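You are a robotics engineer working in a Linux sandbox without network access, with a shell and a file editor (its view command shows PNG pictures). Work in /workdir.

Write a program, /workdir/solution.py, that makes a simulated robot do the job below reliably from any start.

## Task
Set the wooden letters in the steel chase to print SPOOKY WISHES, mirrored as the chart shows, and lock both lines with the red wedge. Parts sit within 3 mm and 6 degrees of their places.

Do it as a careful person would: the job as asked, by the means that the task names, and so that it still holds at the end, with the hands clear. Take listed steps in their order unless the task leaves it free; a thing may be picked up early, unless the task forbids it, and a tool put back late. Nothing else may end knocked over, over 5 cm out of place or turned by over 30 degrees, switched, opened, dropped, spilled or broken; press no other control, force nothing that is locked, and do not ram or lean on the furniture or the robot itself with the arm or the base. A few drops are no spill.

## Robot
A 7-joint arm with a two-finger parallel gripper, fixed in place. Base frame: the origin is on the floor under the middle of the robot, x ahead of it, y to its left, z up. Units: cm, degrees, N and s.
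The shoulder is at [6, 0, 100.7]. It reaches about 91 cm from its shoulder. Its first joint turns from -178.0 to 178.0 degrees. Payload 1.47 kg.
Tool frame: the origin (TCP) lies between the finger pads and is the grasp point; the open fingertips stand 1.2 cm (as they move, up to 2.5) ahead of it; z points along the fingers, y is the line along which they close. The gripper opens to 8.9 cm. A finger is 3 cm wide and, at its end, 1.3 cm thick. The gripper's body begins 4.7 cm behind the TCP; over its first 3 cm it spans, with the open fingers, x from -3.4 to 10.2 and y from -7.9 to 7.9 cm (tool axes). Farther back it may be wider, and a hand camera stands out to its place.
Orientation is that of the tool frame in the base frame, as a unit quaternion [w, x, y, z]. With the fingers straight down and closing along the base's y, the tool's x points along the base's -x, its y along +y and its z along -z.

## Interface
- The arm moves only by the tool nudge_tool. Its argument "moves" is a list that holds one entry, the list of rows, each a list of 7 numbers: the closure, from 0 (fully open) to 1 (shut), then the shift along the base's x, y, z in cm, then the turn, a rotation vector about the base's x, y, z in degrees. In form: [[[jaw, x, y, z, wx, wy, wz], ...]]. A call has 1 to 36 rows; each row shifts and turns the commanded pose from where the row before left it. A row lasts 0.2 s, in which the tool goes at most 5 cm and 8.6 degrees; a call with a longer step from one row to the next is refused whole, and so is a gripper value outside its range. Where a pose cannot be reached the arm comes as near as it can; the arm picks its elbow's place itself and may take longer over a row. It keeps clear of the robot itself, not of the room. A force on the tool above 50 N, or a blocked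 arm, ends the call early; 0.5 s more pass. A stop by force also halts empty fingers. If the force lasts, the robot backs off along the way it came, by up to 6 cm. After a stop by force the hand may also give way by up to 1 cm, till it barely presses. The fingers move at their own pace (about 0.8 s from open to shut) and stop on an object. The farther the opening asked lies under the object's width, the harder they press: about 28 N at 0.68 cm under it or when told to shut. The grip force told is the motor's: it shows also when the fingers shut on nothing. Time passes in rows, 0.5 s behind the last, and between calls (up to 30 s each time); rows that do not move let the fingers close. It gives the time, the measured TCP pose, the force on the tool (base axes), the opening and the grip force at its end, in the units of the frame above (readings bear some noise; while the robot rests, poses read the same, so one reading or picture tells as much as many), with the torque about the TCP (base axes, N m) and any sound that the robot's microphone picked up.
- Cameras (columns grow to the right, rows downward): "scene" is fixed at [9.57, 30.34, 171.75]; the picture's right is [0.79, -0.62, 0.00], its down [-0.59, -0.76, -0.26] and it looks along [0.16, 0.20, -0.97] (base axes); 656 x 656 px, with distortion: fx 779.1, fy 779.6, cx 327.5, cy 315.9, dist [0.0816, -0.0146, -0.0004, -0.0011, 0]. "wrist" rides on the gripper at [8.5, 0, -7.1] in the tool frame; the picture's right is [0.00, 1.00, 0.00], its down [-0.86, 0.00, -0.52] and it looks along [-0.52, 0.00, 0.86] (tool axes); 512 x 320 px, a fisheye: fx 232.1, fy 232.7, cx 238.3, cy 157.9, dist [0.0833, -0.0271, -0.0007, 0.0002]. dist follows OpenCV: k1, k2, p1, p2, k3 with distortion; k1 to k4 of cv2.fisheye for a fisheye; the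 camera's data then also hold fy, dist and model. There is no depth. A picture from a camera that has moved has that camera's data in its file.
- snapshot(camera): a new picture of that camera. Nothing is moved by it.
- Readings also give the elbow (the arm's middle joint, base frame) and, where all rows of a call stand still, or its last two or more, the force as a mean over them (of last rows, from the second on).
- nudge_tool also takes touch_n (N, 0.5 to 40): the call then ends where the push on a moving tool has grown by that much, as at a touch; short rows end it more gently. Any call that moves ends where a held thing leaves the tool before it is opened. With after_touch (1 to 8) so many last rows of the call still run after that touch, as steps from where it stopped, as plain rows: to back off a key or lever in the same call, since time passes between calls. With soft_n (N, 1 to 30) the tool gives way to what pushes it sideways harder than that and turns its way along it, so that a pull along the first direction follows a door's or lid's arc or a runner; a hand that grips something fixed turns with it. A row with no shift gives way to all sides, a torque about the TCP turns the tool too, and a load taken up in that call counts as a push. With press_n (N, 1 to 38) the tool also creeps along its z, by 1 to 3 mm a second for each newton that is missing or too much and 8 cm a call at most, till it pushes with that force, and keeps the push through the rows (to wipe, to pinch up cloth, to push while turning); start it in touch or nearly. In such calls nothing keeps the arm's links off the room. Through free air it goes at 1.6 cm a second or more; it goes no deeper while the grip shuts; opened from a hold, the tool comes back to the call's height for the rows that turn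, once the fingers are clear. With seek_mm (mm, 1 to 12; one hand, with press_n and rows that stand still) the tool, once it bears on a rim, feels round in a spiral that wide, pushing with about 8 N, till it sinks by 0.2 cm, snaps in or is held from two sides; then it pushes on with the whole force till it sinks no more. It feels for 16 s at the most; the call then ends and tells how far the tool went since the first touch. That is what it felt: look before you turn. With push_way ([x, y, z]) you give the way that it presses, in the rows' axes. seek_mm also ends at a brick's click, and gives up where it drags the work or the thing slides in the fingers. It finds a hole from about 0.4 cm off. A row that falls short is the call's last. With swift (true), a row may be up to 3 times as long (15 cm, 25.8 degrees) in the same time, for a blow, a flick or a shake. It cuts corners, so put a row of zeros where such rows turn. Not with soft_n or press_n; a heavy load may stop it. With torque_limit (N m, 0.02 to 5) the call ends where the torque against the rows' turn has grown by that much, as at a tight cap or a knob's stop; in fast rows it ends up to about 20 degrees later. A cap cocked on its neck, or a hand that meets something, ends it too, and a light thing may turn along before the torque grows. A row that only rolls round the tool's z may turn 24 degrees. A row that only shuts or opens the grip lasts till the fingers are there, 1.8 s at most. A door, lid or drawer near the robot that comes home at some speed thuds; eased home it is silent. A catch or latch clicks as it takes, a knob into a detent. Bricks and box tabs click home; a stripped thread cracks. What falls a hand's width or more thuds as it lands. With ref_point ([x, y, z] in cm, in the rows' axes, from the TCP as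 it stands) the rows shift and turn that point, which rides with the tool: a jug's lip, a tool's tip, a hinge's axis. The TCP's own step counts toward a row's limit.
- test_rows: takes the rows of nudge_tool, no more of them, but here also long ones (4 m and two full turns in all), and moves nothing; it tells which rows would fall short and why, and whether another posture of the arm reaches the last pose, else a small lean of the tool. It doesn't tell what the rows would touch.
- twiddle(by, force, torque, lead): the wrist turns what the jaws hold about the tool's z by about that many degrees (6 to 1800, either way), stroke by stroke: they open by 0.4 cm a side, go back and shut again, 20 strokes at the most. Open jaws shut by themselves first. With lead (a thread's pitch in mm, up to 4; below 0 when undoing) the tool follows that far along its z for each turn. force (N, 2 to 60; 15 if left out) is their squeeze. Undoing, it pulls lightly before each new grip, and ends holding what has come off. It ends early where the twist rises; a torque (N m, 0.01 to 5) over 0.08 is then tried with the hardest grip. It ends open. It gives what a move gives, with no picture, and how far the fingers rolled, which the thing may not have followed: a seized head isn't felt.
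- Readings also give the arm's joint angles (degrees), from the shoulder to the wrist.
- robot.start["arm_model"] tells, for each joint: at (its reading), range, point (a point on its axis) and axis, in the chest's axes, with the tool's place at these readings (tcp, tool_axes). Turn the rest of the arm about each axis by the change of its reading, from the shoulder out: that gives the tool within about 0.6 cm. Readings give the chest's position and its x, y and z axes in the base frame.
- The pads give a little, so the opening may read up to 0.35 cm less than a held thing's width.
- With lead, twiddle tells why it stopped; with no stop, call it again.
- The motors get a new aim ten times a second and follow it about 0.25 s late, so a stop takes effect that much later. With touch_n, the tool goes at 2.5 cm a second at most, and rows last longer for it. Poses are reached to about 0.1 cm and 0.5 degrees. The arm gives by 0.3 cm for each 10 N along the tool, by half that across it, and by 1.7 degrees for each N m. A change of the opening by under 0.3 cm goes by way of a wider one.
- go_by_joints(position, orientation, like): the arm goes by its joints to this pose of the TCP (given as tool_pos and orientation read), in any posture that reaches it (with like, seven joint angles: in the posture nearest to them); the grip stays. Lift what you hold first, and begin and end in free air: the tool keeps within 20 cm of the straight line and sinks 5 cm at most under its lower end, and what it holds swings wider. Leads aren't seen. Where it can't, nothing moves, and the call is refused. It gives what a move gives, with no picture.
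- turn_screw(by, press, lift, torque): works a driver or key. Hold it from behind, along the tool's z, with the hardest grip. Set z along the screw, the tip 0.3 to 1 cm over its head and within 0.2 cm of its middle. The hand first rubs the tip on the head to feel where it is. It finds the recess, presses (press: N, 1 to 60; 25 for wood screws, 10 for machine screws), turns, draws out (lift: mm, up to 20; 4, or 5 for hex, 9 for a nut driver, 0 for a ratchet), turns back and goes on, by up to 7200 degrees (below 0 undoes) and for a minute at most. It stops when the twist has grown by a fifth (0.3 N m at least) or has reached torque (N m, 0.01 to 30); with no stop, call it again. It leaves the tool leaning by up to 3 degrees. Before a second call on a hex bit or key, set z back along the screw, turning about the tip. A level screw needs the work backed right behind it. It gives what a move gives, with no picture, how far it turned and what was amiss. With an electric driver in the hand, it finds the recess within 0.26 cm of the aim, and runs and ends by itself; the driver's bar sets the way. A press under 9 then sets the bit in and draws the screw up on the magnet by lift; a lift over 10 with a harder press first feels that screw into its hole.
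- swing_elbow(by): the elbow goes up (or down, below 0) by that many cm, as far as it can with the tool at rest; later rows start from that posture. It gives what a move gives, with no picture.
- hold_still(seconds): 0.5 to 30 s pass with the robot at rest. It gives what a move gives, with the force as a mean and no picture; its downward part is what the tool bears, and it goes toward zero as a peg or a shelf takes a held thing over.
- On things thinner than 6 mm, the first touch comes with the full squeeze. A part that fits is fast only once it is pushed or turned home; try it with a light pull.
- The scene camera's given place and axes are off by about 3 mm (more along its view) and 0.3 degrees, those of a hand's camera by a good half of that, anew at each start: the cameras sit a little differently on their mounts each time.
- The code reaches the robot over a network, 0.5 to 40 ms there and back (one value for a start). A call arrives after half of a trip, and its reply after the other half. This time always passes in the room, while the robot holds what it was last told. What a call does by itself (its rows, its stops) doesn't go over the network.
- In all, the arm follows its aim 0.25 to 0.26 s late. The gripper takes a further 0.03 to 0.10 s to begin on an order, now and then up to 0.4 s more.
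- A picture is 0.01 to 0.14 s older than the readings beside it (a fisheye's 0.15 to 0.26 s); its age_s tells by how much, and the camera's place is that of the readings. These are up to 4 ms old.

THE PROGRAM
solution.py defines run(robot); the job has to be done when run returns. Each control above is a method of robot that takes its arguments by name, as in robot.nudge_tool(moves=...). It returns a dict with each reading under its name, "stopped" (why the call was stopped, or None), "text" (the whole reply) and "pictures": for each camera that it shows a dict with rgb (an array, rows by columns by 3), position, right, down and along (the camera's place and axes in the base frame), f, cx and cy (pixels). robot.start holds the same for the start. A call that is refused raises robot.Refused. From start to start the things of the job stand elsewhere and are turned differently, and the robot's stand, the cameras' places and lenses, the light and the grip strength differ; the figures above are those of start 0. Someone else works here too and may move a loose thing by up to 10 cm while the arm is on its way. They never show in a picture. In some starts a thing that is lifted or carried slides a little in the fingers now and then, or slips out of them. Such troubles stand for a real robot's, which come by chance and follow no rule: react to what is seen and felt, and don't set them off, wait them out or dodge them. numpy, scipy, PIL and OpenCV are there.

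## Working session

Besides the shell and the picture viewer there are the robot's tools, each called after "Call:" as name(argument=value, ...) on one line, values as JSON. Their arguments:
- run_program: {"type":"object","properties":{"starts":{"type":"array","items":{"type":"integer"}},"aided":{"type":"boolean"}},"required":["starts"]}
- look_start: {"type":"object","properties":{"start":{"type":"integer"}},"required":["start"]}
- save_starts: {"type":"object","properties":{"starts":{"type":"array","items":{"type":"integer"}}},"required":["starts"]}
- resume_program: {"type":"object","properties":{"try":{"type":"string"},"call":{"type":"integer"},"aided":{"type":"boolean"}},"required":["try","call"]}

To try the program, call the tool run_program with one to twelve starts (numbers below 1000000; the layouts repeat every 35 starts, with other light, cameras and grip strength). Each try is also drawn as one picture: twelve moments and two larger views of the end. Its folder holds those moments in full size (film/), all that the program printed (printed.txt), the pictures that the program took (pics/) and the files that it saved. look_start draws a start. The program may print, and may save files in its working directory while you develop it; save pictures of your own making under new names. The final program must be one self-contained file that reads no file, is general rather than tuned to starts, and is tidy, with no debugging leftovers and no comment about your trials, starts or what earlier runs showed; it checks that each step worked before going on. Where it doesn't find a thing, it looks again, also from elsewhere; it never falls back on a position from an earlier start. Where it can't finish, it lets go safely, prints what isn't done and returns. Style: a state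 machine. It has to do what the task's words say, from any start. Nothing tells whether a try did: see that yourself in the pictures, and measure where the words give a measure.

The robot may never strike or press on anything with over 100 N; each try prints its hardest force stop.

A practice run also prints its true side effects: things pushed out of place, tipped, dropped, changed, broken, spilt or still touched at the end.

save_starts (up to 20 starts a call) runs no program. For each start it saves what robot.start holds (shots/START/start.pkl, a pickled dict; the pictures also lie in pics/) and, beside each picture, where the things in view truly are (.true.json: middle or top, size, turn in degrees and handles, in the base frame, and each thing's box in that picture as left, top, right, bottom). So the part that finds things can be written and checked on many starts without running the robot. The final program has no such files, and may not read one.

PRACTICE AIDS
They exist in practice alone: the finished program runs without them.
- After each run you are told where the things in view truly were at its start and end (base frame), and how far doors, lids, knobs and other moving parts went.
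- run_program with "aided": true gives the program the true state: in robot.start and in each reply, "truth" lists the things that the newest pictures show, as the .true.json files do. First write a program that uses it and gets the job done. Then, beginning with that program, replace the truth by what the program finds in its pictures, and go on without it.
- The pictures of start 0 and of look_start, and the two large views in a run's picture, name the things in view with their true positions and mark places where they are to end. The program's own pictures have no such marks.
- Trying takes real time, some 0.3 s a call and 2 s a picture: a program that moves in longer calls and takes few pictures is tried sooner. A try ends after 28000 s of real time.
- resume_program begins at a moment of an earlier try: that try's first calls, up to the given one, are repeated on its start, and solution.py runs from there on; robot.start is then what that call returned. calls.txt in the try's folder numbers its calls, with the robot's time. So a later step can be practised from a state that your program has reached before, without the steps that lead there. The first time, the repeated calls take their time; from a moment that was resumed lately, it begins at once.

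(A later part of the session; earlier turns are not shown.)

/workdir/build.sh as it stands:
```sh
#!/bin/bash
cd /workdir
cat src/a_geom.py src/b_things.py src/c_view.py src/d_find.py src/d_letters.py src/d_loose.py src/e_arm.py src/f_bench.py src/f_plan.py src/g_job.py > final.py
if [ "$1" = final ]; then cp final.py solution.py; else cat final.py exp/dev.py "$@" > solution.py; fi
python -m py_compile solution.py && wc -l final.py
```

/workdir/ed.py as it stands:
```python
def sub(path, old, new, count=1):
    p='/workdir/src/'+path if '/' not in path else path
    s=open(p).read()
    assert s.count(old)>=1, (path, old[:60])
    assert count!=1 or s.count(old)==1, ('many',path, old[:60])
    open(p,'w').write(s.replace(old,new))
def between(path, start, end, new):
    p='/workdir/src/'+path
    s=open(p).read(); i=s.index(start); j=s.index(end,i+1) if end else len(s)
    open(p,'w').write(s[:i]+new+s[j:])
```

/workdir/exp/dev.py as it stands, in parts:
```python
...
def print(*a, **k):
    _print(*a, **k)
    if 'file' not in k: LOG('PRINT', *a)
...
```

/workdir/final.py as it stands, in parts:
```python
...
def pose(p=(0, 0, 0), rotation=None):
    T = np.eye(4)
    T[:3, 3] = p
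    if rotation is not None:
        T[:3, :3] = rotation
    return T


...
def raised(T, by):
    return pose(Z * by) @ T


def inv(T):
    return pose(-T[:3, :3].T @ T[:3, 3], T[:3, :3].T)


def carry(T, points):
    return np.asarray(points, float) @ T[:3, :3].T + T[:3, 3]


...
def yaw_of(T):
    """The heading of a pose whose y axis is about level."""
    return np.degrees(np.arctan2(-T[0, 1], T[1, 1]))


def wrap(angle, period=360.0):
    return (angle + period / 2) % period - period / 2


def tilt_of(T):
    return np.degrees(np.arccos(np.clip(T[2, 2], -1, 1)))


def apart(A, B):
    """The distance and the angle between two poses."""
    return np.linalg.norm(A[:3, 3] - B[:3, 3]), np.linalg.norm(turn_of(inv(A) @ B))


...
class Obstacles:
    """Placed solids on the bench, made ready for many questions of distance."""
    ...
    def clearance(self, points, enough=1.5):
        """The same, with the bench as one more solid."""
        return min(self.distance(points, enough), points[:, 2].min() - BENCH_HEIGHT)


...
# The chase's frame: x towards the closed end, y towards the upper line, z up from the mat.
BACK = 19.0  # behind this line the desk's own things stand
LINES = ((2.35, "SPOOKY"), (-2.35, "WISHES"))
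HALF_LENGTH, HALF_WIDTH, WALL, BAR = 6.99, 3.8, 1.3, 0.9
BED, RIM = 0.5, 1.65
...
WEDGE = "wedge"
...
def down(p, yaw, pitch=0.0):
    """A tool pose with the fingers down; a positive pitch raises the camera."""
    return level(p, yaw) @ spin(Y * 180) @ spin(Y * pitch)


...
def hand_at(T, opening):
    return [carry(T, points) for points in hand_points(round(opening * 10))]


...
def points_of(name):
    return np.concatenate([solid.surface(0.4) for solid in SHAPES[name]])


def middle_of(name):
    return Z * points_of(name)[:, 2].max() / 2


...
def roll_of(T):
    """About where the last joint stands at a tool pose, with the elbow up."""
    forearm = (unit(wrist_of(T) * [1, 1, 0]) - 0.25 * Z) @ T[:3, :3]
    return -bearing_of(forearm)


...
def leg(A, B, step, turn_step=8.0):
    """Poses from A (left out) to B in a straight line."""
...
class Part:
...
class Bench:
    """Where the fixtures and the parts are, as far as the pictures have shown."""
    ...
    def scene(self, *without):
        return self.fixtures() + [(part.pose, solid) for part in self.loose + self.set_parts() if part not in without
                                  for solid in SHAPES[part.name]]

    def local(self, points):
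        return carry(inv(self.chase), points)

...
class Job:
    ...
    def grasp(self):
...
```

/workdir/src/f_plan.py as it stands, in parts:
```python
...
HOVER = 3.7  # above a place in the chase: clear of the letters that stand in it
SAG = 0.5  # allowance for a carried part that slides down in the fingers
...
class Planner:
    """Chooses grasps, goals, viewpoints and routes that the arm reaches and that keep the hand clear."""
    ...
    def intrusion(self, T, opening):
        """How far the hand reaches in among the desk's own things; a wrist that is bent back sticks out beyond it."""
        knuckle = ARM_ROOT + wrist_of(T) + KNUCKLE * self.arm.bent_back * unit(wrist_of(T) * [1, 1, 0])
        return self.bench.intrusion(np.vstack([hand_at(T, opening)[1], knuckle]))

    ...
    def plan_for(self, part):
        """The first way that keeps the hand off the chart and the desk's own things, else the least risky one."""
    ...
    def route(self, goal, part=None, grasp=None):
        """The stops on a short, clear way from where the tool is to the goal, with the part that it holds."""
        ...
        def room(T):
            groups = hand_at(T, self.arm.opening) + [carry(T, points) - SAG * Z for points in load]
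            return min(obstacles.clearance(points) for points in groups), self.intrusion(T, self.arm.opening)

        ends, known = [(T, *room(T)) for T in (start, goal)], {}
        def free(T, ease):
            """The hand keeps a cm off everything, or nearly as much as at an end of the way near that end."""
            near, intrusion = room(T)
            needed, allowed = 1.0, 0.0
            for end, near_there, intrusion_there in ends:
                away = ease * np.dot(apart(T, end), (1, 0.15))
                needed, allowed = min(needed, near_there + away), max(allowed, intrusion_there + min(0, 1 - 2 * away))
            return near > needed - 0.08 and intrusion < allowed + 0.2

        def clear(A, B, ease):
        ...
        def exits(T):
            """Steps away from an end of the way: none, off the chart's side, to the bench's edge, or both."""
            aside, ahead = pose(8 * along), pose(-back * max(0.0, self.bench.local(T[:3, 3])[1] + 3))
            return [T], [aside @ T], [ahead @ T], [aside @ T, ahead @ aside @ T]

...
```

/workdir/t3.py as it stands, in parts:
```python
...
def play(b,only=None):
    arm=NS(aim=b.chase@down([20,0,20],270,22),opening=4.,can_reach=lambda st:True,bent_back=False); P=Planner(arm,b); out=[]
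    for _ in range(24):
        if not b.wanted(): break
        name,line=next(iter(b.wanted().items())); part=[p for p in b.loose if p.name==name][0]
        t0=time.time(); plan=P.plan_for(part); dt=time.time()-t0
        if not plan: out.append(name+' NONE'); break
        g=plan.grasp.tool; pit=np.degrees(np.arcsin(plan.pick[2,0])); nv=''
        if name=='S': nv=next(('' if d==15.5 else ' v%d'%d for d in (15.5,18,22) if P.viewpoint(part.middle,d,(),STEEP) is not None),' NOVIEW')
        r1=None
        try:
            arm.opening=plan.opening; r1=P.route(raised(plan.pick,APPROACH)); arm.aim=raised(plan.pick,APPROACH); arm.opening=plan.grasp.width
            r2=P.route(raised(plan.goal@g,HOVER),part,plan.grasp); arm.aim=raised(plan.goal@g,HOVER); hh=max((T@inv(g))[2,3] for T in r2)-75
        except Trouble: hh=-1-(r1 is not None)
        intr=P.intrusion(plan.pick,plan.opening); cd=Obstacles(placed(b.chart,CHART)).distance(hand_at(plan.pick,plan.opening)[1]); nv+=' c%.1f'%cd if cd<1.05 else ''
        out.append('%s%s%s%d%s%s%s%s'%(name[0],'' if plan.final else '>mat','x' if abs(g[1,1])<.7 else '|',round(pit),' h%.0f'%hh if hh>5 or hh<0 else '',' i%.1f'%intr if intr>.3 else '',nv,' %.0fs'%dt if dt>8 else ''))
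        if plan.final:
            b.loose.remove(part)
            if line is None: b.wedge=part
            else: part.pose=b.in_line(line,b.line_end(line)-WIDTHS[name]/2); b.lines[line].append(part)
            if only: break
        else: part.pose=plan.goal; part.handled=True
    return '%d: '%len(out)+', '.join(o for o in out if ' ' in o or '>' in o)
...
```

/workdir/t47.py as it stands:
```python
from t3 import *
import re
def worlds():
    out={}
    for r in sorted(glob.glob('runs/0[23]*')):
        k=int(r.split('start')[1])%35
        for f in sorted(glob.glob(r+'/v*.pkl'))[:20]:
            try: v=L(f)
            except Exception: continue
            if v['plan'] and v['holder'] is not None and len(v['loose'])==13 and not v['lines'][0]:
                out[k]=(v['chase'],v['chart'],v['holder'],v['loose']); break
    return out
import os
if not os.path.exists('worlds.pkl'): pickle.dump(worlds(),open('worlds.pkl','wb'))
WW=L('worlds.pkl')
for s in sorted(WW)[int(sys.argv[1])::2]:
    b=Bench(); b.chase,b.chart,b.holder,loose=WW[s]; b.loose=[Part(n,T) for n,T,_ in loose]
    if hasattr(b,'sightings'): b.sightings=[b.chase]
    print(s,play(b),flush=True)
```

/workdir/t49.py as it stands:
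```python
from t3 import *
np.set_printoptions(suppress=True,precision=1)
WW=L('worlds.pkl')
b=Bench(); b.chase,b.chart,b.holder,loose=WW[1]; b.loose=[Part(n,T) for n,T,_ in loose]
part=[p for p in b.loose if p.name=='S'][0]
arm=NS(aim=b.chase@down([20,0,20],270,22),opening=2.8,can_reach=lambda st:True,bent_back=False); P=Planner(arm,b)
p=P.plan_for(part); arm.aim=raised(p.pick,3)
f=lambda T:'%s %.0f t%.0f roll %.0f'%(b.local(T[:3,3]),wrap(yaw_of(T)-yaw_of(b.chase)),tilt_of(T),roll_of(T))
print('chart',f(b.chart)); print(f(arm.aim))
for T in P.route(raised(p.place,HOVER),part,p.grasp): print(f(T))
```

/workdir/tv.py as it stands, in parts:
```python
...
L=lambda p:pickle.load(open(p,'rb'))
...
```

```bash
cd /workdir && cat >> t49.py <<'E'
start=arm.aim; goal=raised(p.place,HOVER); O=Obstacles(b.scene(part)); load=carry(inv(p.grasp.tool),points_of('S'))
def room(T): return [round(O.clearance(q),2) for q in hand_at(T,2.8)+[carry(T,load)-SAG*Z]],round(P.intrusion(T,2.8),2)
print('ends',room(start),room(goal))
for lift in (0,2.5):
    z=8.2+75+lift
    A=pose([*start[:2,3],z],start[:3,:3]); B=pose(carry(b.chase,[31,-3,z-75]),start[:3,:3]); C=pose(carry(b.chase,[13.9,2.35,z-75]),goal[:3,:3])
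    for U,V in ((start,A),(A,B),(B,C),(C,goal)): print(lift,[room(T) for T in leg(U,V,4,30)])
E
python t49.py | tail -9 | sed 's/np.float64//g; s/[()]//g'
```

```text
ends [1.5, 1.5, 1.5], 0.14 [1.5, 1.5, 1.5], 0.0
0 [[1.5, 1.5, 1.5], 0.89]
0 [[1.5, 1.5, 1.5], 0.0, [1.4, 1.5, -0.28], 0.0, [1.4, 1.5, -0.3], 0.0, [1.5, 1.5, 1.5], 0.0, [1.5, 1.5, 1.5], 0.0]
0 [[1.5, 1.5, 1.5], 0.0, [1.5, 1.5, 1.5], 0.0, [1.5, 1.5, 1.5], 0.0, [1.5, 1.5, 1.5], 0.0, [1.5, 1.5, 1.5], 0.0]
0 [[1.5, 1.5, 1.5], 0.0, [1.5, 1.5, 1.5], 0.0, [1.5, 1.5, 1.5], 0.0]
2.5 [[1.5, 1.5, 1.5], 2.45]
2.5 [[1.5, 1.5, 1.5], 0.0, [1.5, 1.5, 1.5], 0.0, [1.5, 1.5, 1.5], 0.0, [1.5, 1.5, 1.5], 0.0, [1.5, 1.5, 1.5], 0.0]
2.5 [[1.5, 1.5, 1.5], 0.0, [1.5, 1.5, 1.5], 0.0, [1.5, 1.5, 1.5], 0.0, [1.5, 1.5, 1.5], 0.0, [1.5, 1.5, 1.5], 0.0]
2.5 [[1.5, 1.5, 1.5], 0.0, [1.5, 1.5, 1.5], 0.0, [1.5, 1.5, 1.5], 0.0]
```

```bash
cd /workdir && python - <<'E'
from ed import *
sub('f_plan.py','''            """Steps away from an end of the way: none, off the chart's side, to the bench's edge, or both."""''',
'''            """Steps away from an end of the way: none, off the chart's side, to the bench's edge or towards it."""''')
sub('f_plan.py','''[ahead @ T], [aside @ T, ahead @ aside @ T]''','''[ahead @ T], [aside @ T, ahead @ aside @ T], [pose(-3 * back) @ T]''')
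E
./build.sh final; sed -i 's/hh=max((T@inv(g))\[2,3\] for T in r2)-75/hh=max((T@inv(g))[2,3] for T in r2)-75; nv+=" r%.0fs"%(time.time()-t0-dt) if time.time()-t0-dt>5 else ""; my=min(b.local((T@inv(g))[:3,3])[1] for T in r2); nv+=" y%.0f"%my if my<min(-4.5,b.local(part.middle)[1]-1) else ""/' t3.py; (python t47.py 0 > a1.txt 2>&1 & python t47.py 1 > a2.txt 2>&1; wait); cat a1.txt a2.txt | sort -n | sed 's/ [0-9]*s\b//g' > d.txt; diff c.txt d.txt | grep '^>'; grep -h -o 'stopped in row[^|]*' runs/036*/log.txt | cut -c1-60 | sed 's/[0-9]\+/N/g' | sort | uniq -c
```

```text
2016 final.py
> 1 13: Y|-10 h5 c0.9
> 9 15: E>mat|30, S>matx0
> 20 14: w>mat|60 h6 y-12
> 22 14: Y>matx20
> 23 13: Kx20 c0.8
> 32 14: S>mat|60, Y|-10 r5s, S|10 h5
     11 stopped in row N: the force on the tool changed by as much 
     38 stopped in row N: the force on the tool changed by as much a
      4 stopped in row N: the held thing left the tool; the command
      2 stopped in row N: the held thing left the tool; the commande
```

```bash
cd /workdir && cat > t50.py <<'E'
from t3 import *
np.set_printoptions(suppress=True,precision=1)
WW=L('worlds.pkl')
b=Bench(); b.chase,b.chart,b.holder,loose=WW[20]; b.loose=[Part(n,T) for n,T,_ in loose if n==WEDGE]
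part=b.loose[0]
arm=NS(aim=b.chase@down([20,0,20],270,22),opening=1.2,can_reach=lambda st:True,bent_back=False); P=Planner(arm,b)
p=P.plan_for(part); arm.aim=raised(p.pick,3)
f=lambda T:'%s %.0f t%.0f roll %.0f part %s'%(b.local(T[:3,3]),wrap(yaw_of(T)-yaw_of(b.chase)),tilt_of(T),roll_of(T),b.local(carry(T@inv(p.grasp.tool),middle_of(WEDGE))))
print(f(arm.aim),tilt_of(part.pose),b.local(b.holder[:3,3]))
for T in P.route(raised(p.place,HOVER),part,p.grasp): print(f(T))
print(min(b.local(T[:3,3])[1] for k in WW for b.chase in [WW[k][0]] for n,T,_ in WW[k][3]))
E
python t50.py
```

```text
[46.  -9.9  5.9] -42 t120 roll -105 part [44.1 -8.2  3.8] 90.00000007244302 [39.5  1.4 -0. ]
[46.  -9.9  8.2] -42 t120 roll -105 part [44.1 -8.2  6.1]
[46.  -9.9  8.2] -42 t120 roll -105 part [44.1 -8.2  6.1]
[46.  -9.9  8.2] -85 t150 roll -16 part [ 46.2 -12.1   5.7]
[30.8 -0.4  8.2] -85 t150 roll 0 part [31.  -2.5  5.7]
[30.8 -0.4  8.2] -85 t150 roll 0 part [31.  -2.5  5.7]
[30.8 -0.4  8.2] -85 t150 roll 0 part [31.  -2.5  5.7]
-7.653426726572754
```

```bash
cd /workdir && python - <<'E'
from ed import *
sub('b_things.py','''BACK = 19.0  # behind this line the desk's own things stand
''','''BACK = 19.0  # behind this line the desk's own things stand
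FRONT = -4.5  # before this line a part that falls may go over the bench's edge
''')
sub('f_plan.py','''            groups = hand_at(T, self.arm.opening) + [carry(T, points) - SAG * Z for points in load]
            return min(obstacles.clearance(points) for points in groups), self.intrusion(T, self.arm.opening)
''','''            """The least clearance, and how far the hand strays to the back or its load to the front."""
            carried = [carry(T, points) - SAG * Z for points in load]
            overhang = sum(max(0.0, FRONT - self.bench.local(points.mean(0))[1]) for points in carried)
            near = min(obstacles.clearance(points) for points in hand_at(T, self.arm.opening) + carried)
            return near, self.intrusion(T, self.arm.opening) + overhang
''')
sub('f_plan.py','''            near, intrusion = room(T)
            needed, allowed = 1.0, 0.0
            for end, near_there, intrusion_there in ends:
                away = ease * np.dot(apart(T, end), (1, 0.15))
                needed, allowed = min(needed, near_there + away), max(allowed, intrusion_there + min(0, 1 - 2 * away))
            return near > needed - 0.08 and intrusion < allowed + 0.2
''','''            near, astray = room(T)
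            needed, allowed = 1.0, 0.0
            for end, near_there, astray_there in ends:
                away = ease * np.dot(apart(T, end), (1, 0.15))
                needed, allowed = min(needed, near_there + away), max(allowed, astray_there + min(0, 1 - 2 * away))
            return near > needed - 0.08 and astray < allowed + 0.2
''')
E
./build.sh final; python t50.py | tail -8; (python t47.py 0 > a1.txt 2>&1 & python t47.py 1 > a2.txt 2>&1; wait); cat a1.txt a2.txt | sort -n | sed 's/ [0-9]*s\b//g' > e.txt; diff d.txt e.txt | grep '^>'; awk 'length>120' final.py | wc -l; ./build.sh
```

```text
2020 final.py
[46.  -9.9  5.9] -42 t120 roll -105 part [44.1 -8.2  3.8] 90.00000007244302 [39.5  1.4 -0. ]
[46.  -9.9  9.4] -42 t120 roll -105 part [44.1 -8.2  7.3]
[38.8 -0.4  9.4] -85 t150 roll -8 part [39.  -2.5  6.9]
[30.8 -0.4  8.2] -85 t150 roll 0 part [31.  -2.5  5.7]
-7.653426726572754
> 15 15: Y>mat|20, H>mat|60 r6s
> 20 14: w>mat|60 h7
> 31 14: Ox20 h5, S|0 h5, S>matx60
> 32 14: S>mat|60, S|10 h5
0
2020 final.py
```

```bash
cd /workdir && rm -rf runs/035_*/pics runs/036_*/pics runs/037_*/pics; cp -r src src_038
```

```text
(no output)
```

Call:
run_program(starts=[312,315,351,352,359,360,365,370,375,381], aided=true)

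```text
start 312: the program ran to its end; ended at 976 s after 511 calls; force stops 0; side effects: none; picture: runs/038_start312/film.png
truly, at the start (base frame, cm): letter s block middle [80.4, 9.3, 76.2], turned -175.0 degrees; letter p block middle [61.4, 15.1, 76.2], turned -107.0 degrees; letter o block middle [64.2, 8.1, 76.2], turned -156.0 degrees; letter o block middle [75.1, -15.2, 76.2], turned -131.0 degrees; letter k block middle [61.0, -6.5, 76.2], turned 85.0 degrees; letter y block middle [77.8, -4.0, 76.2], turned 34.0 degrees; letter w block middle [72.6, -8.1, 76.2], turned 19.0 degrees; letter i block middle [69.8, -17.4, 76.2], turned -134.0 degrees; letter s block middle [63.5, 2.9, 76.2], turned 83.0 degrees; letter h block middle [70.2, -1.0, 76.2], turned 93.0 degrees; letter e block middle [59.3, 7.9, 76.2], turned 160.0 degrees; letter s block middle [72.7, 8.5, 76.2], turned 125.0 degrees; locking wedge middle [65.0, -13.5, 77.4], turned -90.0 degrees
truly, at the end (base frame, cm): letter s block middle [61.0, 30.4, 76.7], turned -90.0 degrees; letter p block middle [65.6, 21.8, 76.7], turned -90.0 degrees; letter o block middle [65.7, 23.8, 76.7], turned 90.0 degrees; letter o block middle [65.6, 25.9, 76.7], turned -89.0 degrees; letter k block middle [65.6, 28.1, 76.7], turned -89.0 degrees; letter y block middle [65.7, 30.3, 76.7], turned -90.0 degrees; letter w block middle [60.9, 20.6, 76.7], turned -90.0 degrees; letter i block middle [60.9, 22.8, 76.7], turned -90.0 degrees; letter s block middle [65.6, 19.9, 76.7], turned -90.0 degrees; letter h block middle [60.9, 26.4, 76.7], turned 90.0 degrees; letter e block middle [60.9, 28.5, 76.7], turned -90.0 degrees; letter s block middle [61.0, 24.3, 76.7], turned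 -90.0 degrees; locking wedge middle [63.3, 32.2, 77.5], turned 90.0 degrees; type chart middle [77.7, 26.4, 83.1], turned -116.0 degrees; pen pot middle [87.0, 3.5, 79.9], turned 90.0 degrees; mounted word stamp middle [98.1, 28.4, 76.1], turned 132.0 degrees
truly, parts that move: desk lamp switch slides from 0 (shut) to 2 (open) mm: -0 at the start, -0 to -0 on the way, -0 at the end
bring: stopped in row 10: the held thing left the tool
bring: stopped in row 11: the held thing left the tool
SPOOKY WISHES is set and locked.
time 976 calls 511 views 70

start 315: the program ran to its end; ended at 710 s after 416 calls; force stops 0; side effects: none; picture: runs/038_start315/film.png
truly, at the start (base frame, cm): letter s block middle [32.0, 42.9, 76.2], turned 135.0 degrees; letter p block middle [39.2, 52.6, 76.2], turned 106.0 degrees; letter o block middle [37.9, 64.2, 76.2], turned -40.0 degrees; letter o block middle [37.2, 40.9, 76.2], turned -156.0 degrees; letter k block middle [36.4, 56.6, 76.2], turned 55.0 degrees; letter y block middle [21.0, 52.9, 76.2], turned 39.0 degrees; letter w block middle [53.0, 49.0, 76.2], turned 176.0 degrees; letter i block middle [35.3, 68.5, 76.2], turned 122.0 degrees; letter s block middle [22.5, 58.1, 76.2], turned 51.0 degrees; letter h block middle [28.0, 56.5, 76.2], turned 158.0 degrees; letter e block middle [32.7, 61.2, 76.2], turned 66.0 degrees; letter s block middle [30.0, 49.5, 76.2], turned 74.0 degrees; locking wedge middle [44.2, 48.1, 77.0], turned 93.0 degrees
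truly, at the end (base frame, cm): letter s block middle [21.7, 64.0, 76.7], turned -45.0 degrees; letter p block middle [20.4, 65.3, 76.7], turned -45.0 degrees; letter o block middle [19.0, 66.8, 76.7], turned -45.0 degrees; letter o block middle [17.5, 68.2, 76.7], turned 135.0 degrees; letter k block middle [15.9, 69.8, 76.7], turned -45.0 degrees; letter y block middle [14.4, 71.3, 76.7], turned -45.0 degrees; letter w block middle [18.0, 61.2, 76.7], turned -45.0 degrees; letter i block middle [16.4, 62.7, 76.7], turned 135.0 degrees; letter s block middle [15.3, 63.8, 76.7], turned -45.0 degrees; letter h block middle [13.8, 65.3, 76.7], turned 135.0 degrees; letter e block middle [12.3, 66.8, 76.7], turned -45.0 degrees; letter s block middle [11.0, 68.1, 76.7], turned -45.0 degrees; locking wedge middle [11.5, 71.0, 77.5], turned 135.0 degrees; type chart middle [20.7, 79.4, 83.1], turned -35.0 degrees; pen pot middle [48.4, 67.5, 79.9], turned 135.0 degrees; mounted word stamp middle [38.7, 93.0, 76.1], turned 177.0 degrees
truly, parts that move: desk lamp switch slides from 0 (shut) to 2 (open) mm: -0 at the start, -0 to -0 on the way, -0 at the end
SPOOKY WISHES is set and locked.
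time 710 calls 416 views 63

start 351: the program ran to its end; ended at 687 s after 412 calls; force stops 0; side effects: none; picture: runs/038_start351/film.png
truly, at the start (base frame, cm): letter s block middle [66.2, 36.9, 76.2], turned -122.0 degrees; letter p block middle [40.5, 42.7, 76.2], turned -87.0 degrees; letter o block middle [50.9, 48.8, 76.2], turned 150.0 degrees; letter o block middle [57.6, 46.9, 76.2], turned 147.0 degrees; letter k block middle [46.8, 32.3, 76.2], turned -120.0 degrees; letter y block middle [46.7, 60.6, 76.2], turned -7.0 degrees; letter w block middle [44.9, 53.0, 76.2], turned 3.0 degrees; letter i block middle [44.4, 37.9, 76.2], turned 174.0 degrees; letter s block middle [55.7, 54.9, 76.2], turned 50.0 degrees; letter h block middle [47.0, 44.1, 76.2], turned 8.0 degrees; letter e block middle [50.8, 37.3, 76.2], turned 40.0 degrees; letter s block middle [62.6, 48.6, 76.2], turned 51.0 degrees; locking wedge middle [57.4, 40.9, 77.0], turned -50.0 degrees
truly, at the end (base frame, cm): letter s block middle [35.9, 56.9, 76.7], turned -45.0 degrees; letter p block middle [34.5, 58.3, 76.7], turned -45.0 degrees; letter o block middle [33.1, 59.7, 76.7], turned -45.0 degrees; letter o block middle [31.6, 61.2, 76.7], turned 135.0 degrees; letter k block middle [30.1, 62.8, 76.7], turned -45.0 degrees; letter y block middle [28.6, 64.3, 76.7], turned -45.0 degrees; letter w block middle [32.1, 54.1, 76.7], turned -45.0 degrees; letter i block middle [30.6, 55.6, 76.7], turned -45.0 degrees; letter s block middle [29.5, 56.8, 76.7], turned -45.0 degrees; letter h block middle [28.0, 58.2, 76.7], turned 135.0 degrees; letter e block middle [26.5, 59.7, 76.7], turned -45.0 degrees; letter s block middle [25.2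, 61.0, 76.7], turned -45.0 degrees; locking wedge middle [25.6, 63.9, 77.5], turned 135.0 degrees; type chart middle [30.3, 74.7, 83.1], turned -39.0 degrees; pen pot middle [62.6, 60.5, 79.9], turned 135.0 degrees; mounted word stamp middle [52.9, 85.9, 76.1], turned 177.0 degrees
truly, parts that move: desk lamp switch slides from 0 (shut) to 2 (open) mm: -0 at the start, -0 to -0 on the way, -0 at the end; swing lid turns from 0 (shut) to 80 (open) degrees: 0 at the start, 0 to 0 on the way, 0 at the end
SPOOKY WISHES is set and locked.
time 688 calls 412 views 63

start 352: the program ran to its end; ended at 685 s after 391 calls; force stops 0; side effects: none; picture: runs/038_start352/film.png
truly, at the start (base frame, cm): letter s block middle [47.8, 33.7, 76.2], turned -12.0 degrees; letter p block middle [49.2, 63.3, 76.2], turned -38.0 degrees; letter o block middle [43.7, 55.0, 76.2], turned 166.0 degrees; letter o block middle [60.9, 47.4, 76.2], turned 54.0 degrees; letter k block middle [41.3, 45.0, 76.2], turned 68.0 degrees; letter y block middle [51.2, 38.5, 76.2], turned 143.0 degrees; letter w block middle [46.0, 42.3, 76.2], turned -53.0 degrees; letter i block middle [37.3, 61.0, 76.2], turned -52.0 degrees; letter s block middle [38.9, 53.0, 76.2], turned -127.0 degrees; letter h block middle [35.0, 50.6, 76.2], turned -99.0 degrees; letter e block middle [54.6, 48.4, 76.2], turned 156.0 degrees; letter s block middle [54.9, 42.6, 76.2], turned -37.0 degrees; locking wedge middle [55.5, 36.4, 77.4], turned -45.0 degrees; type chart middle [35.4, 74.0, 83.1], turned -43.0 degrees; pen pot middle [59.0, 64.0, 79.9], turned 135.0 degrees
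truly, at the end (base frame, cm): letter s block middle [21.6, 64.5, 76.7], turned -45.0 degrees; letter p block middle [31.0, 61.8, 76.7], turned -45.0 degrees; letter o block middle [29.6, 63.2, 76.7], turned -45.0 degrees; letter o block middle [28.1, 64.8, 76.7], turned 135.0 degrees; letter k block middle [26.6, 66.3, 76.7], turned -45.0 degrees; letter y block middle [25.0, 67.8, 76.7], turned -45.0 degrees; letter w block middle [28.6, 57.6, 76.7], turned -45.0 degrees; letter i block middle [27.0, 59.2, 76.7], turned 135.0 degrees; letter s block middle [25.9, 60.3, 76.7], turned -45.0 degrees; letter h block middle [24.5, 61.8, 76.7], turned -45.0 degrees; letter e block middle [22.9, 63.2, 76.7], turned -45.0 degrees; letter s block middle [32.3, 60.5, 76.7], turned -45.0 degrees; locking wedge middle [22.1, 67.5, 77.5], turned -45.0 degrees; type chart middle [35.5, 74.0, 83.1], turned -43.0 degrees; pen pot middle [59.0, 64.0, 79.9], turned 135.0 degrees
truly, parts that move: desk lamp switch slides from 0 (shut) to 2 (open) mm: -0 at the start, -0 to -0 on the way, -0 at the end
SPOOKY WISHES is set and locked.
time 685 calls 391 views 58

start 359: the program ran to its end; ended at 912 s after 1153 calls; force stops 0; side effects: none; picture: runs/038_start359/film.png
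truly, at the start (base frame, cm): letter s block middle [43.3, 48.1, 76.2], turned 73.0 degrees; letter p block middle [36.7, 25.8, 76.2], turned 120.0 degrees; letter o block middle [42.4, 18.8, 76.2], turned -123.0 degrees; letter o block middle [24.5, 39.1, 76.2], turned 65.0 degrees; letter k block middle [41.3, 31.5, 76.2], turned 133.0 degrees; letter y block middle [50.1, 37.4, 76.2], turned 14.0 degrees; letter w block middle [36.9, 41.0, 76.2], turned -171.0 degrees; letter i block middle [27.4, 49.5, 76.2], turned -160.0 degrees; letter s block middle [25.5, 45.7, 76.2], turned -134.0 degrees; letter h block middle [33.1, 35.1, 76.2], turned -59.0 degrees; letter e block middle [37.9, 53.0, 76.2], turned 41.0 degrees; letter s block middle [14.7, 43.4, 76.2], turned -32.0 degrees; locking wedge middle [44.9, 25.8, 77.4], turned -45.0 degrees; pen pot middle [48.4, 53.4, 79.9], turned 135.0 degrees
truly, at the end (base frame, cm): letter s block middle [21.8, 49.9, 76.7], turned -45.0 degrees; letter p block middle [20.4, 51.3, 76.7], turned -45.0 degrees; letter o block middle [17.5, 54.2, 76.7], turned 135.0 degrees; letter o block middle [19.0, 52.6, 76.7], turned 135.0 degrees; letter k block middle [16.0, 55.7, 76.7], turned -45.0 degrees; letter y block middle [14.5, 57.2, 76.7], turned -45.0 degrees; letter w block middle [18.0, 47.0, 76.7], turned -45.0 degrees; letter i block middle [16.4, 48.5, 76.7], turned -45.0 degrees; letter s block middle [11.0, 53.9, 76.7], turned -45.0 degrees; letter h block middle [13.8, 51.1, 76.7], turned -45.0 degrees; letter e block middle [12.3, 52.6, 76.7], turned -45.0 degrees; letter s block middle [15.3, 49.7, 76.7], turned -45.0 degrees; locking wedge middle [11.4, 56.9, 77.5], turned -45.0 degrees; type chart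 middle [21.7, 67.6, 83.1], turned -58.0 degrees; pen pot middle [48.4, 53.4, 79.9], turned 135.0 degrees; mounted word stamp middle [38.7, 78.8, 76.1], turned 177.0 degrees
truly, parts that move: desk lamp switch slides from 0 (shut) to 2 (open) mm: -0 at the start, -0 to -0 on the way, -0 at the end
bring: there is no clear way for the hand
bring: there is no clear way for the hand
SPOOKY WISHES is set and locked.
time 912 calls 1153 views 66

start 360: the program ran to its end; ended at 867 s after 452 calls; force stops 0; side effects: none; picture: runs/038_start360/film.png
truly, at the start (base frame, cm): letter s block middle [29.4, 29.2, 76.2], turned -1.0 degrees; letter p block middle [39.6, 36.3, 76.2], turned -148.0 degrees; letter o block middle [36.5, 44.5, 76.2], turned 138.0 degrees; letter o block middle [53.9, 21.5, 76.2], turned -4.0 degrees; letter k block middle [31.2, 45.4, 76.2], turned 114.0 degrees; letter y block middle [55.4, 29.3, 76.2], turned 51.0 degrees; letter w block middle [28.8, 36.3, 76.2], turned 113.0 degrees; letter i block middle [39.6, 22.6, 76.2], turned -112.0 degrees; letter s block middle [33.0, 32.8, 76.2], turned 64.0 degrees; letter h block middle [34.8, 54.9, 76.2], turned 27.0 degrees; letter e block middle [37.7, 29.9, 76.2], turned -139.0 degrees; letter s block middle [47.5, 43.2, 76.2], turned 25.0 degrees; locking wedge middle [48.4, 22.3, 77.4], turned -45.0 degrees
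truly, at the end (base frame, cm): letter s block middle [18.9, 46.2, 76.7], turned -45.0 degrees; letter p block middle [24.0, 47.7, 76.7], turned -45.0 degrees; letter o block middle [22.5, 49.1, 76.7], turned 135.0 degrees; letter o block middle [21.1, 50.6, 76.7], turned -45.0 degrees; letter k block middle [19.5, 52.2, 76.7], turned -45.0 degrees; letter y block middle [18.0, 53.6, 76.7], turned -45.0 degrees; letter w block middle [21.5, 43.5, 76.7], turned -45.0 degrees; letter i block middle [20.0, 45.1, 76.7], turned -45.0 degrees; letter s block middle [25.2, 46.3, 76.7], turned -45.0 degrees; letter h block middle [17.4, 47.6, 76.7], turned 135.0 degrees; letter e block middle [15.8, 49.1, 76.7], turned -45.0 degrees; letter s block middle [14.6, 50.4, 76.7], turned -45.0 degrees; locking wedge middle [15.0, 53.3, 77.5], turned -45.0 degrees; type chart middle [20.4, 64.6, 83.1], turned -53.0 degrees; pen pot middle [52.0, 49.9, 79.9], turned 135.0 degrees; swing lid middle [52.6, 70.4, 88.7], turned to 0.0 degrees (shut 0.0, open 80.0)
truly, parts that move: desk lamp switch slides from 0 (shut) to 2 (open) mm: -0 at the start, -0 to -0 on the way, -0 at the end; swing lid turns from 0 (shut) to 80 (open) degrees: 0 at the start, 0 to 0 on the way, 0 at the end
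SPOOKY WISHES is set and locked.
time 867 calls 452 views 70

start 365: the program ran to its end; ended at 2477 s after 1108 calls; force stops 0; side effects: none; picture: runs/038_start365/film.png
truly, at the start (base frame, cm): letter s block middle [47.8, 38.7, 76.2], turned 92.0 degrees; letter p block middle [31.0, 43.2, 76.2], turned -128.0 degrees; letter o block middle [38.7, 47.9, 76.2], turned 168.0 degrees; letter o block middle [31.2, 29.9, 76.2], turned 174.0 degrees; letter k block middle [27.4, 34.8, 76.2], turned 60.0 degrees; letter y block middle [23.8, 54.1, 76.2], turned 162.0 degrees; letter w block middle [25.2, 45.4, 76.2], turned 19.0 degrees; letter i block middle [31.0, 55.5, 76.2], turned 161.0 degrees; letter s block middle [18.5, 46.6, 76.2], turned 88.0 degrees; letter h block middle [28.2, 58.9, 76.2], turned -55.0 degrees; letter e block middle [21.6, 38.4, 76.2], turned 43.0 degrees; letter s block middle [39.1, 33.4, 76.2], turned 21.0 degrees; locking wedge middle [36.3, 39.6, 77.0], turned 94.0 degrees
truly, at the end (base frame, cm): letter s block middle [18.2, 53.4, 76.7], turned -45.0 degrees; letter p block middle [16.9, 54.7, 76.7], turned -45.0 degrees; letter o block middle [15.4, 56.2, 76.7], turned -45.0 degrees; letter o block middle [14.0, 57.7, 76.7], turned -45.0 degrees; letter k block middle [12.4, 59.2, 76.7], turned -45.0 degrees; letter y block middle [10.9, 60.7, 76.7], turned -45.0 degrees; letter w block middle [14.4, 50.5, 76.7], turned -45.0 degrees; letter i block middle [12.9, 52.1, 76.7], turned 135.0 degrees; letter s block middle [11.8, 53.2, 76.7], turned -45.0 degrees; letter h block middle [10.3, 54.7, 76.7], turned 135.0 degrees; letter e block middle [8.8, 56.2, 76.7], turned -45.0 degrees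; letter s block middle [7.5, 57.5, 76.7], turned -45.0 degrees; locking wedge middle [7.9, 60.5, 77.5], turned 135.0 degrees; type chart middle [14.9, 68.8, 83.1], turned -41.0 degrees; pen pot middle [44.9, 56.9, 79.9], turned 135.0 degrees; mounted word stamp middle [35.2, 82.3, 76.1], turned 177.0 degrees
truly, parts that move: desk lamp switch slides from 0 (shut) to 2 (open) mm: -0 at the start, -0 to -0 on the way, -0 at the end
grasp: stopped in row 5: the held thing left the tool
bring: stopped in row 8: the held thing left the tool
grasp: stopped in row 5: the held thing left the tool
SPOOKY WISHES is set and locked.
time 2477 calls 1108 views 152

start 370: the program ran to its end; ended at 1208 s after 550 calls; force stops 0; side effects: none; picture: runs/038_start370/film.png
truly, at the start (base frame, cm): letter s block middle [53.3, 38.4, 76.2], turned 118.0 degrees; letter p block middle [32.9, 36.4, 76.2], turned -86.0 degrees; letter o block middle [42.1, 52.0, 76.2], turned 138.0 degrees; letter o block middle [27.3, 63.4, 76.2], turned 155.0 degrees; letter k block middle [42.0, 36.5, 76.2], turned 38.0 degrees; letter y block middle [35.9, 58.3, 76.2], turned -173.0 degrees; letter w block middle [37.4, 47.1, 76.2], turned -31.0 degrees; letter i block middle [49.0, 47.3, 76.2], turned 1.0 degrees; letter s block middle [38.7, 40.9, 76.2], turned 16.0 degrees; letter h block middle [43.5, 44.2, 76.2], turned -27.0 degrees; letter e block middle [27.8, 49.7, 76.2], turned -90.0 degrees; letter s block middle [20.6, 49.0, 76.2], turned 106.0 degrees; locking wedge middle [41.3, 23.0, 75.8], turned 81.0 degrees
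truly, at the end (base frame, cm): letter s block middle [11.0, 61.0, 76.7], turned -45.0 degrees; letter p block middle [20.4, 58.3, 76.7], turned -45.0 degrees; letter o block middle [17.5, 61.2, 76.7], turned 135.0 degrees; letter o block middle [19.0, 59.7, 76.7], turned 135.0 degrees; letter k block middle [16.0, 62.8, 76.7], turned -45.0 degrees; letter y block middle [14.5, 64.3, 76.7], turned -45.0 degrees; letter w block middle [18.0, 54.1, 76.7], turned -45.0 degrees; letter i block middle [16.4, 55.6, 76.7], turned 135.0 degrees; letter s block middle [21.7, 56.9, 76.7], turned -45.0 degrees; letter h block middle [13.8, 58.2, 76.7], turned -45.0 degrees; letter e block middle [12.3, 59.7, 76.7], turned -45.0 degrees; letter s block middle [15.3, 56.8, 76.7], turned -45.0 degrees; pen pot middle [48.4, 60.5, 79.9], turned 135.0 degrees; type chart middle [15.0, 76.0, 83.1], turned -25.0 degrees; desk lamp switch middle [59.1, 57.9, 77.2], slid to -0.0 (shut 0.0, open 0.2); eraser middle [53.0, 68.6, 75.6], turned 155.0 degrees
truly, parts that move: desk lamp switch slides from 0 (shut) to 2 (open) mm: -0 at the start, -0 to -0 on the way, -0 at the end; swing lid turns from 0 (shut) to 80 (open) degrees: 0 at the start, 0 to 0 on the way, 0 at the end
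grasp: stopped in row 5: the held thing left the tool
bring: stopped in row 8: the held thing left the tool
no way was found to fetch wedge
Not finished. Set so far: SPOOKY / WISHES; the wedge is not in.
time 1208 calls 550 views 110

start 375: the program ran to its end; ended at 998 s after 526 calls; force stops 0; side effects: none; picture: runs/038_start375/film.png
truly, at the start (base frame, cm): letter s block middle [43.7, 45.3, 76.2], turned 21.0 degrees; letter p block middle [36.8, 63.2, 76.2], turned 172.0 degrees; letter o block middle [36.1, 55.6, 76.2], turned -21.0 degrees; letter o block middle [40.2, 51.3, 76.2], turned -8.0 degrees; letter k block middle [40.2, 34.6, 76.2], turned -159.0 degrees; letter y block middle [51.0, 48.1, 76.2], turned -61.0 degrees; letter w block middle [38.1, 40.7, 76.2], turned -28.0 degrees; letter i block middle [43.7, 30.0, 76.2], turned 65.0 degrees; letter s block middle [40.5, 60.1, 76.2], turned -172.0 degrees; letter h block middle [47.1, 58.4, 76.2], turned 147.0 degrees; letter e block middle [36.4, 47.0, 76.2], turned -73.0 degrees; letter s block middle [28.5, 54.5, 76.2], turned 115.0 degrees; locking wedge middle [45.6, 40.5, 77.0], turned -38.0 degrees; type chart middle [23.9, 75.7, 83.1], turned -56.0 degrees
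truly, at the end (base frame, cm): letter s block middle [25.3, 60.5, 76.7], turned -45.0 degrees; letter p block middle [24.0, 61.8, 76.7], turned -45.0 degrees; letter o block middle [22.5, 63.3, 76.7], turned 135.0 degrees; letter o block middle [21.0, 64.7, 76.7], turned 135.0 degrees; letter k block middle [19.5, 66.3, 76.7], turned -45.0 degrees; letter y block middle [18.0, 67.8, 76.7], turned -45.0 degrees; letter w block middle [21.5, 57.6, 76.7], turned -45.0 degrees; letter i block middle [19.9, 59.2, 76.7], turned 135.0 degrees; letter s block middle [14.6, 64.6, 76.7], turned -46.0 degrees; letter h block middle [17.4, 61.8, 76.7], turned 134.0 degrees; letter e block middle [15.9, 63.3, 76.7], turned -46.0 degrees; letter s block middle [18.8, 60.3, 76.7], turned -46.0 degrees; locking wedge middle [15.0, 67.5, 77.5], turned 135.0 degrees; type chart middle [23.9, 75.7, 83.1], turned -56.0 degrees; pen pot middle [52.0, 64.0, 79.9], turned 135.0 degrees; swing lid middle [52.6, 84.5, 88.7], turned to 0.0 degrees (shut 0.0, open 80.0)
truly, parts that move: desk lamp switch slides from 0 (shut) to 2 (open) mm: -0 at the start, -0 to -0 on the way, -0 at the end; swing lid turns from 0 (shut) to 80 (open) degrees: 0 at the start, 0 to 0 on the way, 0 at the end
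SPOOKY WISHES is set and locked.
time 998 calls 526 views 74

start 381: the program ran to its end; ended at 756 s after 411 calls; force stops 0; side effects: none; picture: runs/038_start381/film.png
truly, at the start (base frame, cm): letter s block middle [46.3, 44.1, 76.2], turned 147.0 degrees; letter p block middle [29.8, 49.6, 76.2], turned 39.0 degrees; letter o block middle [39.0, 50.6, 76.2], turned -59.0 degrees; letter o block middle [46.4, 21.1, 76.2], turned 163.0 degrees; letter k block middle [37.4, 32.4, 76.2], turned -73.0 degrees; letter y block middle [41.6, 40.7, 76.2], turned 55.0 degrees; letter w block middle [56.6, 32.8, 76.2], turned -21.0 degrees; letter i block middle [30.3, 37.4, 76.2], turned -60.0 degrees; letter s block middle [44.5, 34.7, 76.2], turned -123.0 degrees; letter h block middle [40.7, 25.4, 76.2], turned -117.0 degrees; letter e block middle [47.5, 38.1, 76.2], turned -105.0 degrees; letter s block middle [36.6, 57.9, 76.2], turned -160.0 degrees; locking wedge middle [34.6, 44.1, 77.0], turned -152.0 degrees; type chart middle [22.2, 70.1, 83.1], turned -49.0 degrees
truly, at the end (base frame, cm): letter s block middle [25.2, 53.4, 76.7], turned -45.0 degrees; letter p block middle [24.0, 54.8, 76.7], turned -45.0 degrees; letter o block middle [22.5, 56.2, 76.7], turned -45.0 degrees; letter o block middle [21.0, 57.6, 76.7], turned -45.0 degrees; letter k block middle [19.5, 59.2, 76.7], turned -45.0 degrees; letter y block middle [18.0, 60.8, 76.7], turned -45.0 degrees; letter w block middle [21.5, 50.5, 76.7], turned -45.0 degrees; letter i block middle [19.9, 52.1, 76.7], turned 135.0 degrees; letter s block middle [18.8, 53.2, 76.7], turned -45.0 degrees; letter h block middle [17.4, 54.7, 76.7], turned -45.0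 degrees; letter e block middle [15.9, 56.2, 76.7], turned -45.0 degrees; letter s block middle [14.6, 57.5, 76.7], turned -45.0 degrees; locking wedge middle [15.0, 60.4, 77.5], turned -45.0 degrees; type chart middle [22.2, 70.1, 83.1], turned -49.0 degrees; pen pot middle [52.0, 56.9, 79.9], turned 135.0 degrees; mounted word stamp middle [42.2, 82.3, 76.1], turned 177.0 degrees
truly, parts that move: desk lamp switch slides from 0 (shut) to 2 (open) mm: -0 at the start, -0 to -0 on the way, -0 at the end
SPOOKY WISHES is set and locked.
time 756 calls 411 views 64
```

```bash
cd /workdir && ls && ls runs | tail -20 && cat lg.sh show.sh && wc -l src/*
```

```text
__pycache__
a.txt
a1.txt
a2.txt
b.txt
blk0.pkl
build.sh
c.txt
cam.py
chk.pkl
d.txt
e.txt
e1.py
ed.py
exp
f1.py
f2.py
f3.py
f4.py
f5.py
f6.py
final.py
fitgeo.py
fix010.pkl
g2.py
g3.py
gly0.pkl
gridfit.py
held.py
ins.py
lay.py
lg.sh
lib0.py
m.png
mkglyph.py
mkstate.py
mont.py
mount010.pkl
pics
ref0.pkl
runs
seat.pkl
shots
show.sh
solution.py
solution_final_v1.py
src
src_015
src_019
src_022
src_024
src_026
src_034
src_038
stand0.pkl
stand1.pkl
start0
t.py
t1.py
t10.py
t11.py
t12.py
t13.py
t14.py
t15.py
t16.py
t17.py
t18.py
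t19.py
t2.py
t20.py
t21.py
t3.py
t30.py
t31.py
t32.py
t33.py
t34.py
t4.py
t40.py
t41.py
t42.py
t43.py
t44.py
t45.py
t46.py
t47.py
t48.py
t49.py
t5.py
t50.py
t6.py
t7.py
t8.py
t9.py
tp.pkl
tv.py
v
vm.py
vv.py
world010.pkl
worlds.pkl
035_start321
035_start324
035_start327
035_start330
035_start333
036_start303
036_start312
036_start315
036_start321
037_start315
038_start312
038_start315
038_start351
038_start352
038_start359
038_start360
038_start365
038_start370
038_start375
038_start381
#!/bin/bash
# compact view of a log: states on one line, with notable lines kept
d=$(ls -td /workdir/runs/*$1 | head -1); echo -n "$(basename $d): "
python - $d/log.txt <<'PY'
import sys,re
out='';last=None;call=''
for l in open(sys.argv[1]):
    l=l.rstrip()
    m=re.match(r'\s+#(\d+) (\S+)',l)
    if m:
        call=m.group(1)
        if 'SHORT' in l or 'thud' in l or 'click' in l or 'above' in l or 'blocked' in l or 'left' in l or 'leave' in l: out+=' {'+re.sub(r'yaw.*J \[.*?\]','',l.strip())[:90]+'}'
        elif ' n1  ' in l and ('stopped' in l): out+='*'
        continue
    if l.startswith('PRINT'): out+=' <<#'+call+l[5:]+'>>'; continue
    if l.startswith('  slack'): out+='('+l.split()[1]+')'; continue
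    if 'find_held' in l:
        q=[float(x) for x in re.findall(r'-?\d+\.\d*',l)]
        if q[0]<.68 or max(map(abs,q[1:4]))>.33 or max(map(abs,q[4:]))>.01: out+='[%.2f d%.1f,%.1f,%.1f r%.0f]'%(*q[:4],max(map(abs,q[4:])))
        continue
    if 'read_block' in l:
        w=l.split(); out+='['+w[1]+w[2]+(' f'+w[-1] if w[2]=='S' else '')+']'; continue
    if 'find_loose' in l: out+='['+' '.join(l.split('|')[0].split()[1:])+']'; continue
    if l.startswith('  plan'):
        if last=='APPROACH':
            m=re.search(r'G \[.*?\] yaw (\S+) tilt (\S+)',l); out+='%s%d%s'%('x' if abs(abs(float(m.group(1)))-90)<45 else '|',round(float(m.group(2))),'>mat' if 'False' in l else '')
        continue
    if l.startswith('  loose'): out+=re.sub(r"[ ']|missing|\[\]",'',l[l.index('missing'):]); continue
    if l.startswith(' '): continue
    w=l.split() or ['?']; last=w[0]
    if w[0]=='APPROACH': out+='\n#'+call+' '+(w+[''])[1]+' '
    elif w[0] not in('CHOOSE','BRING','RELEASE','GRASP','SLIDE','LOCATE','SURVEY','RETIRE'): out+=' '+w[0].lower()[:3]
o=out.replace(" ins"," i").replace(" che(","(").split("\n"); res=[]; key=lambda x:re.sub(r'[\d.#]','',x)
for x in o:
    if len(res)>1 and key(x)==key(res[-1]) and '>mat' in x: continue
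    res.append(x)
t=" ".join(x[:330] for x in res); t=re.sub(r' <<#\d+ bring: x>> rec','',t); t=re.sub(r' yaw[^>]*>>','>>',t)
t=re.sub(r'#\d+ (\w) \[(0\.8[5-9]|0\.9\d)\1( f0.0(0[4-9]|[1-9]\d))?\](\|-?\d+) i(\*?)\(-?0\.[012]\d\)',r'\1\5\6',t)
t=t.replace('stopped in row','row').replace('the held thing left the tool','SLIP').replace('the arm was stopped on its way','stopped').replace('SPOOKY WISHES is set and locked.','DONE')
print(t[:1500]+(' ... '+t[-250:] if len(t)>1500 else ''))
PY
show(){ n=$(grep -nE "^ +#[0-9]+ " runs/$1/log.txt | awk -F'[# ]+' -v c=$2 '$2+0>=c{split($1,a,":"); print a[1]; exit}'); sed -n "$n,\$p" runs/$1/log.txt | grep -v " test " | head -$3 | cut -c1-${4:-150}; }
  201 src/a_geom.py
  172 src/b_things.py
  212 src/c_view.py
   66 src/d_find.py
   96 src/d_letters.py
  149 src/d_loose.py
  154 src/e_arm.py
  183 src/f_bench.py
  328 src/f_plan.py
  459 src/g_job.py
 2020 total
```

```bash
cd /workdir && ./lg.sh 038_start370 | tail -60 | cut -c1-220; ls runs/038_start370
```

```text
038_start370: [wedge] sea[wedge 0.89 err 0.0 t90/90] stu #42 S [0.93S f0.002]|0 i(0.06) P|0 #90 O [0.91O]x10 i(2.05) clo(-0.04) #125 O [0.88O]x20 i(2.38) clo(0.06) #163 K [0.94K]x10 i(2.39) clo(-0.01) Y|10 W|0 I|30 stu #
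calls.txt
film
film.png
log.txt
pics
printed.txt
solution.py
v001.pkl
v002.pkl
v003.pkl
v004.pkl
v005.pkl
v006.pkl
v007.pkl
v008.pkl
v009.pkl
v010.pkl
v011.pkl
v012.pkl
v013.pkl
v014.pkl
v015.pkl
v016.pkl
v017.pkl
v018.pkl
v019.pkl
v020.pkl
v021.pkl
v022.pkl
v023.pkl
v024.pkl
v025.pkl
v026.pkl
v027.pkl
v028.pkl
v029.pkl
v030.pkl
v031.pkl
v032.pkl
v033.pkl
v034.pkl
v035.pkl
v036.pkl
v037.pkl
v038.pkl
v039.pkl
v040.pkl
v041.pkl
v042.pkl
v043.pkl
v044.pkl
v045.pkl
v046.pkl
v047.pkl
v048.pkl
v049.pkl
v050.pkl
v051.pkl
v052.pkl
v053.pkl
v054.pkl
v055.pkl
v056.pkl
v057.pkl
v058.pkl
v059.pkl
v060.pkl
v061.pkl
v062.pkl
v063.pkl
v064.pkl
v065.pkl
v066.pkl
v067.pkl
v068.pkl
v069.pkl
v070.pkl
v071.pkl
v072.pkl
v073.pkl
v074.pkl
v075.pkl
v076.pkl
v077.pkl
v078.pkl
v079.pkl
v080.pkl
v081.pkl
v082.pkl
v083.pkl
v084.pkl
v085.pkl
v086.pkl
v087.pkl
v088.pkl
v089.pkl
v090.pkl
v091.pkl
v092.pkl
v093.pkl
v094.pkl
v095.pkl
v096.pkl
v097.pkl
v098.pkl
v099.pkl
v100.pkl
v101.pkl
v102.pkl
v103.pkl
v104.pkl
v105.pkl
v106.pkl
v107.pkl
v108.pkl
v109.pkl
v110.pkl
```

```bash
cd /workdir && cat src/g_job
```

```text
cat: src/g_job: No such file or directory
```

```bash
cd /workdir && cat src/f_plan
```

```text
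cat: src/f_plan: No such file or directory
```

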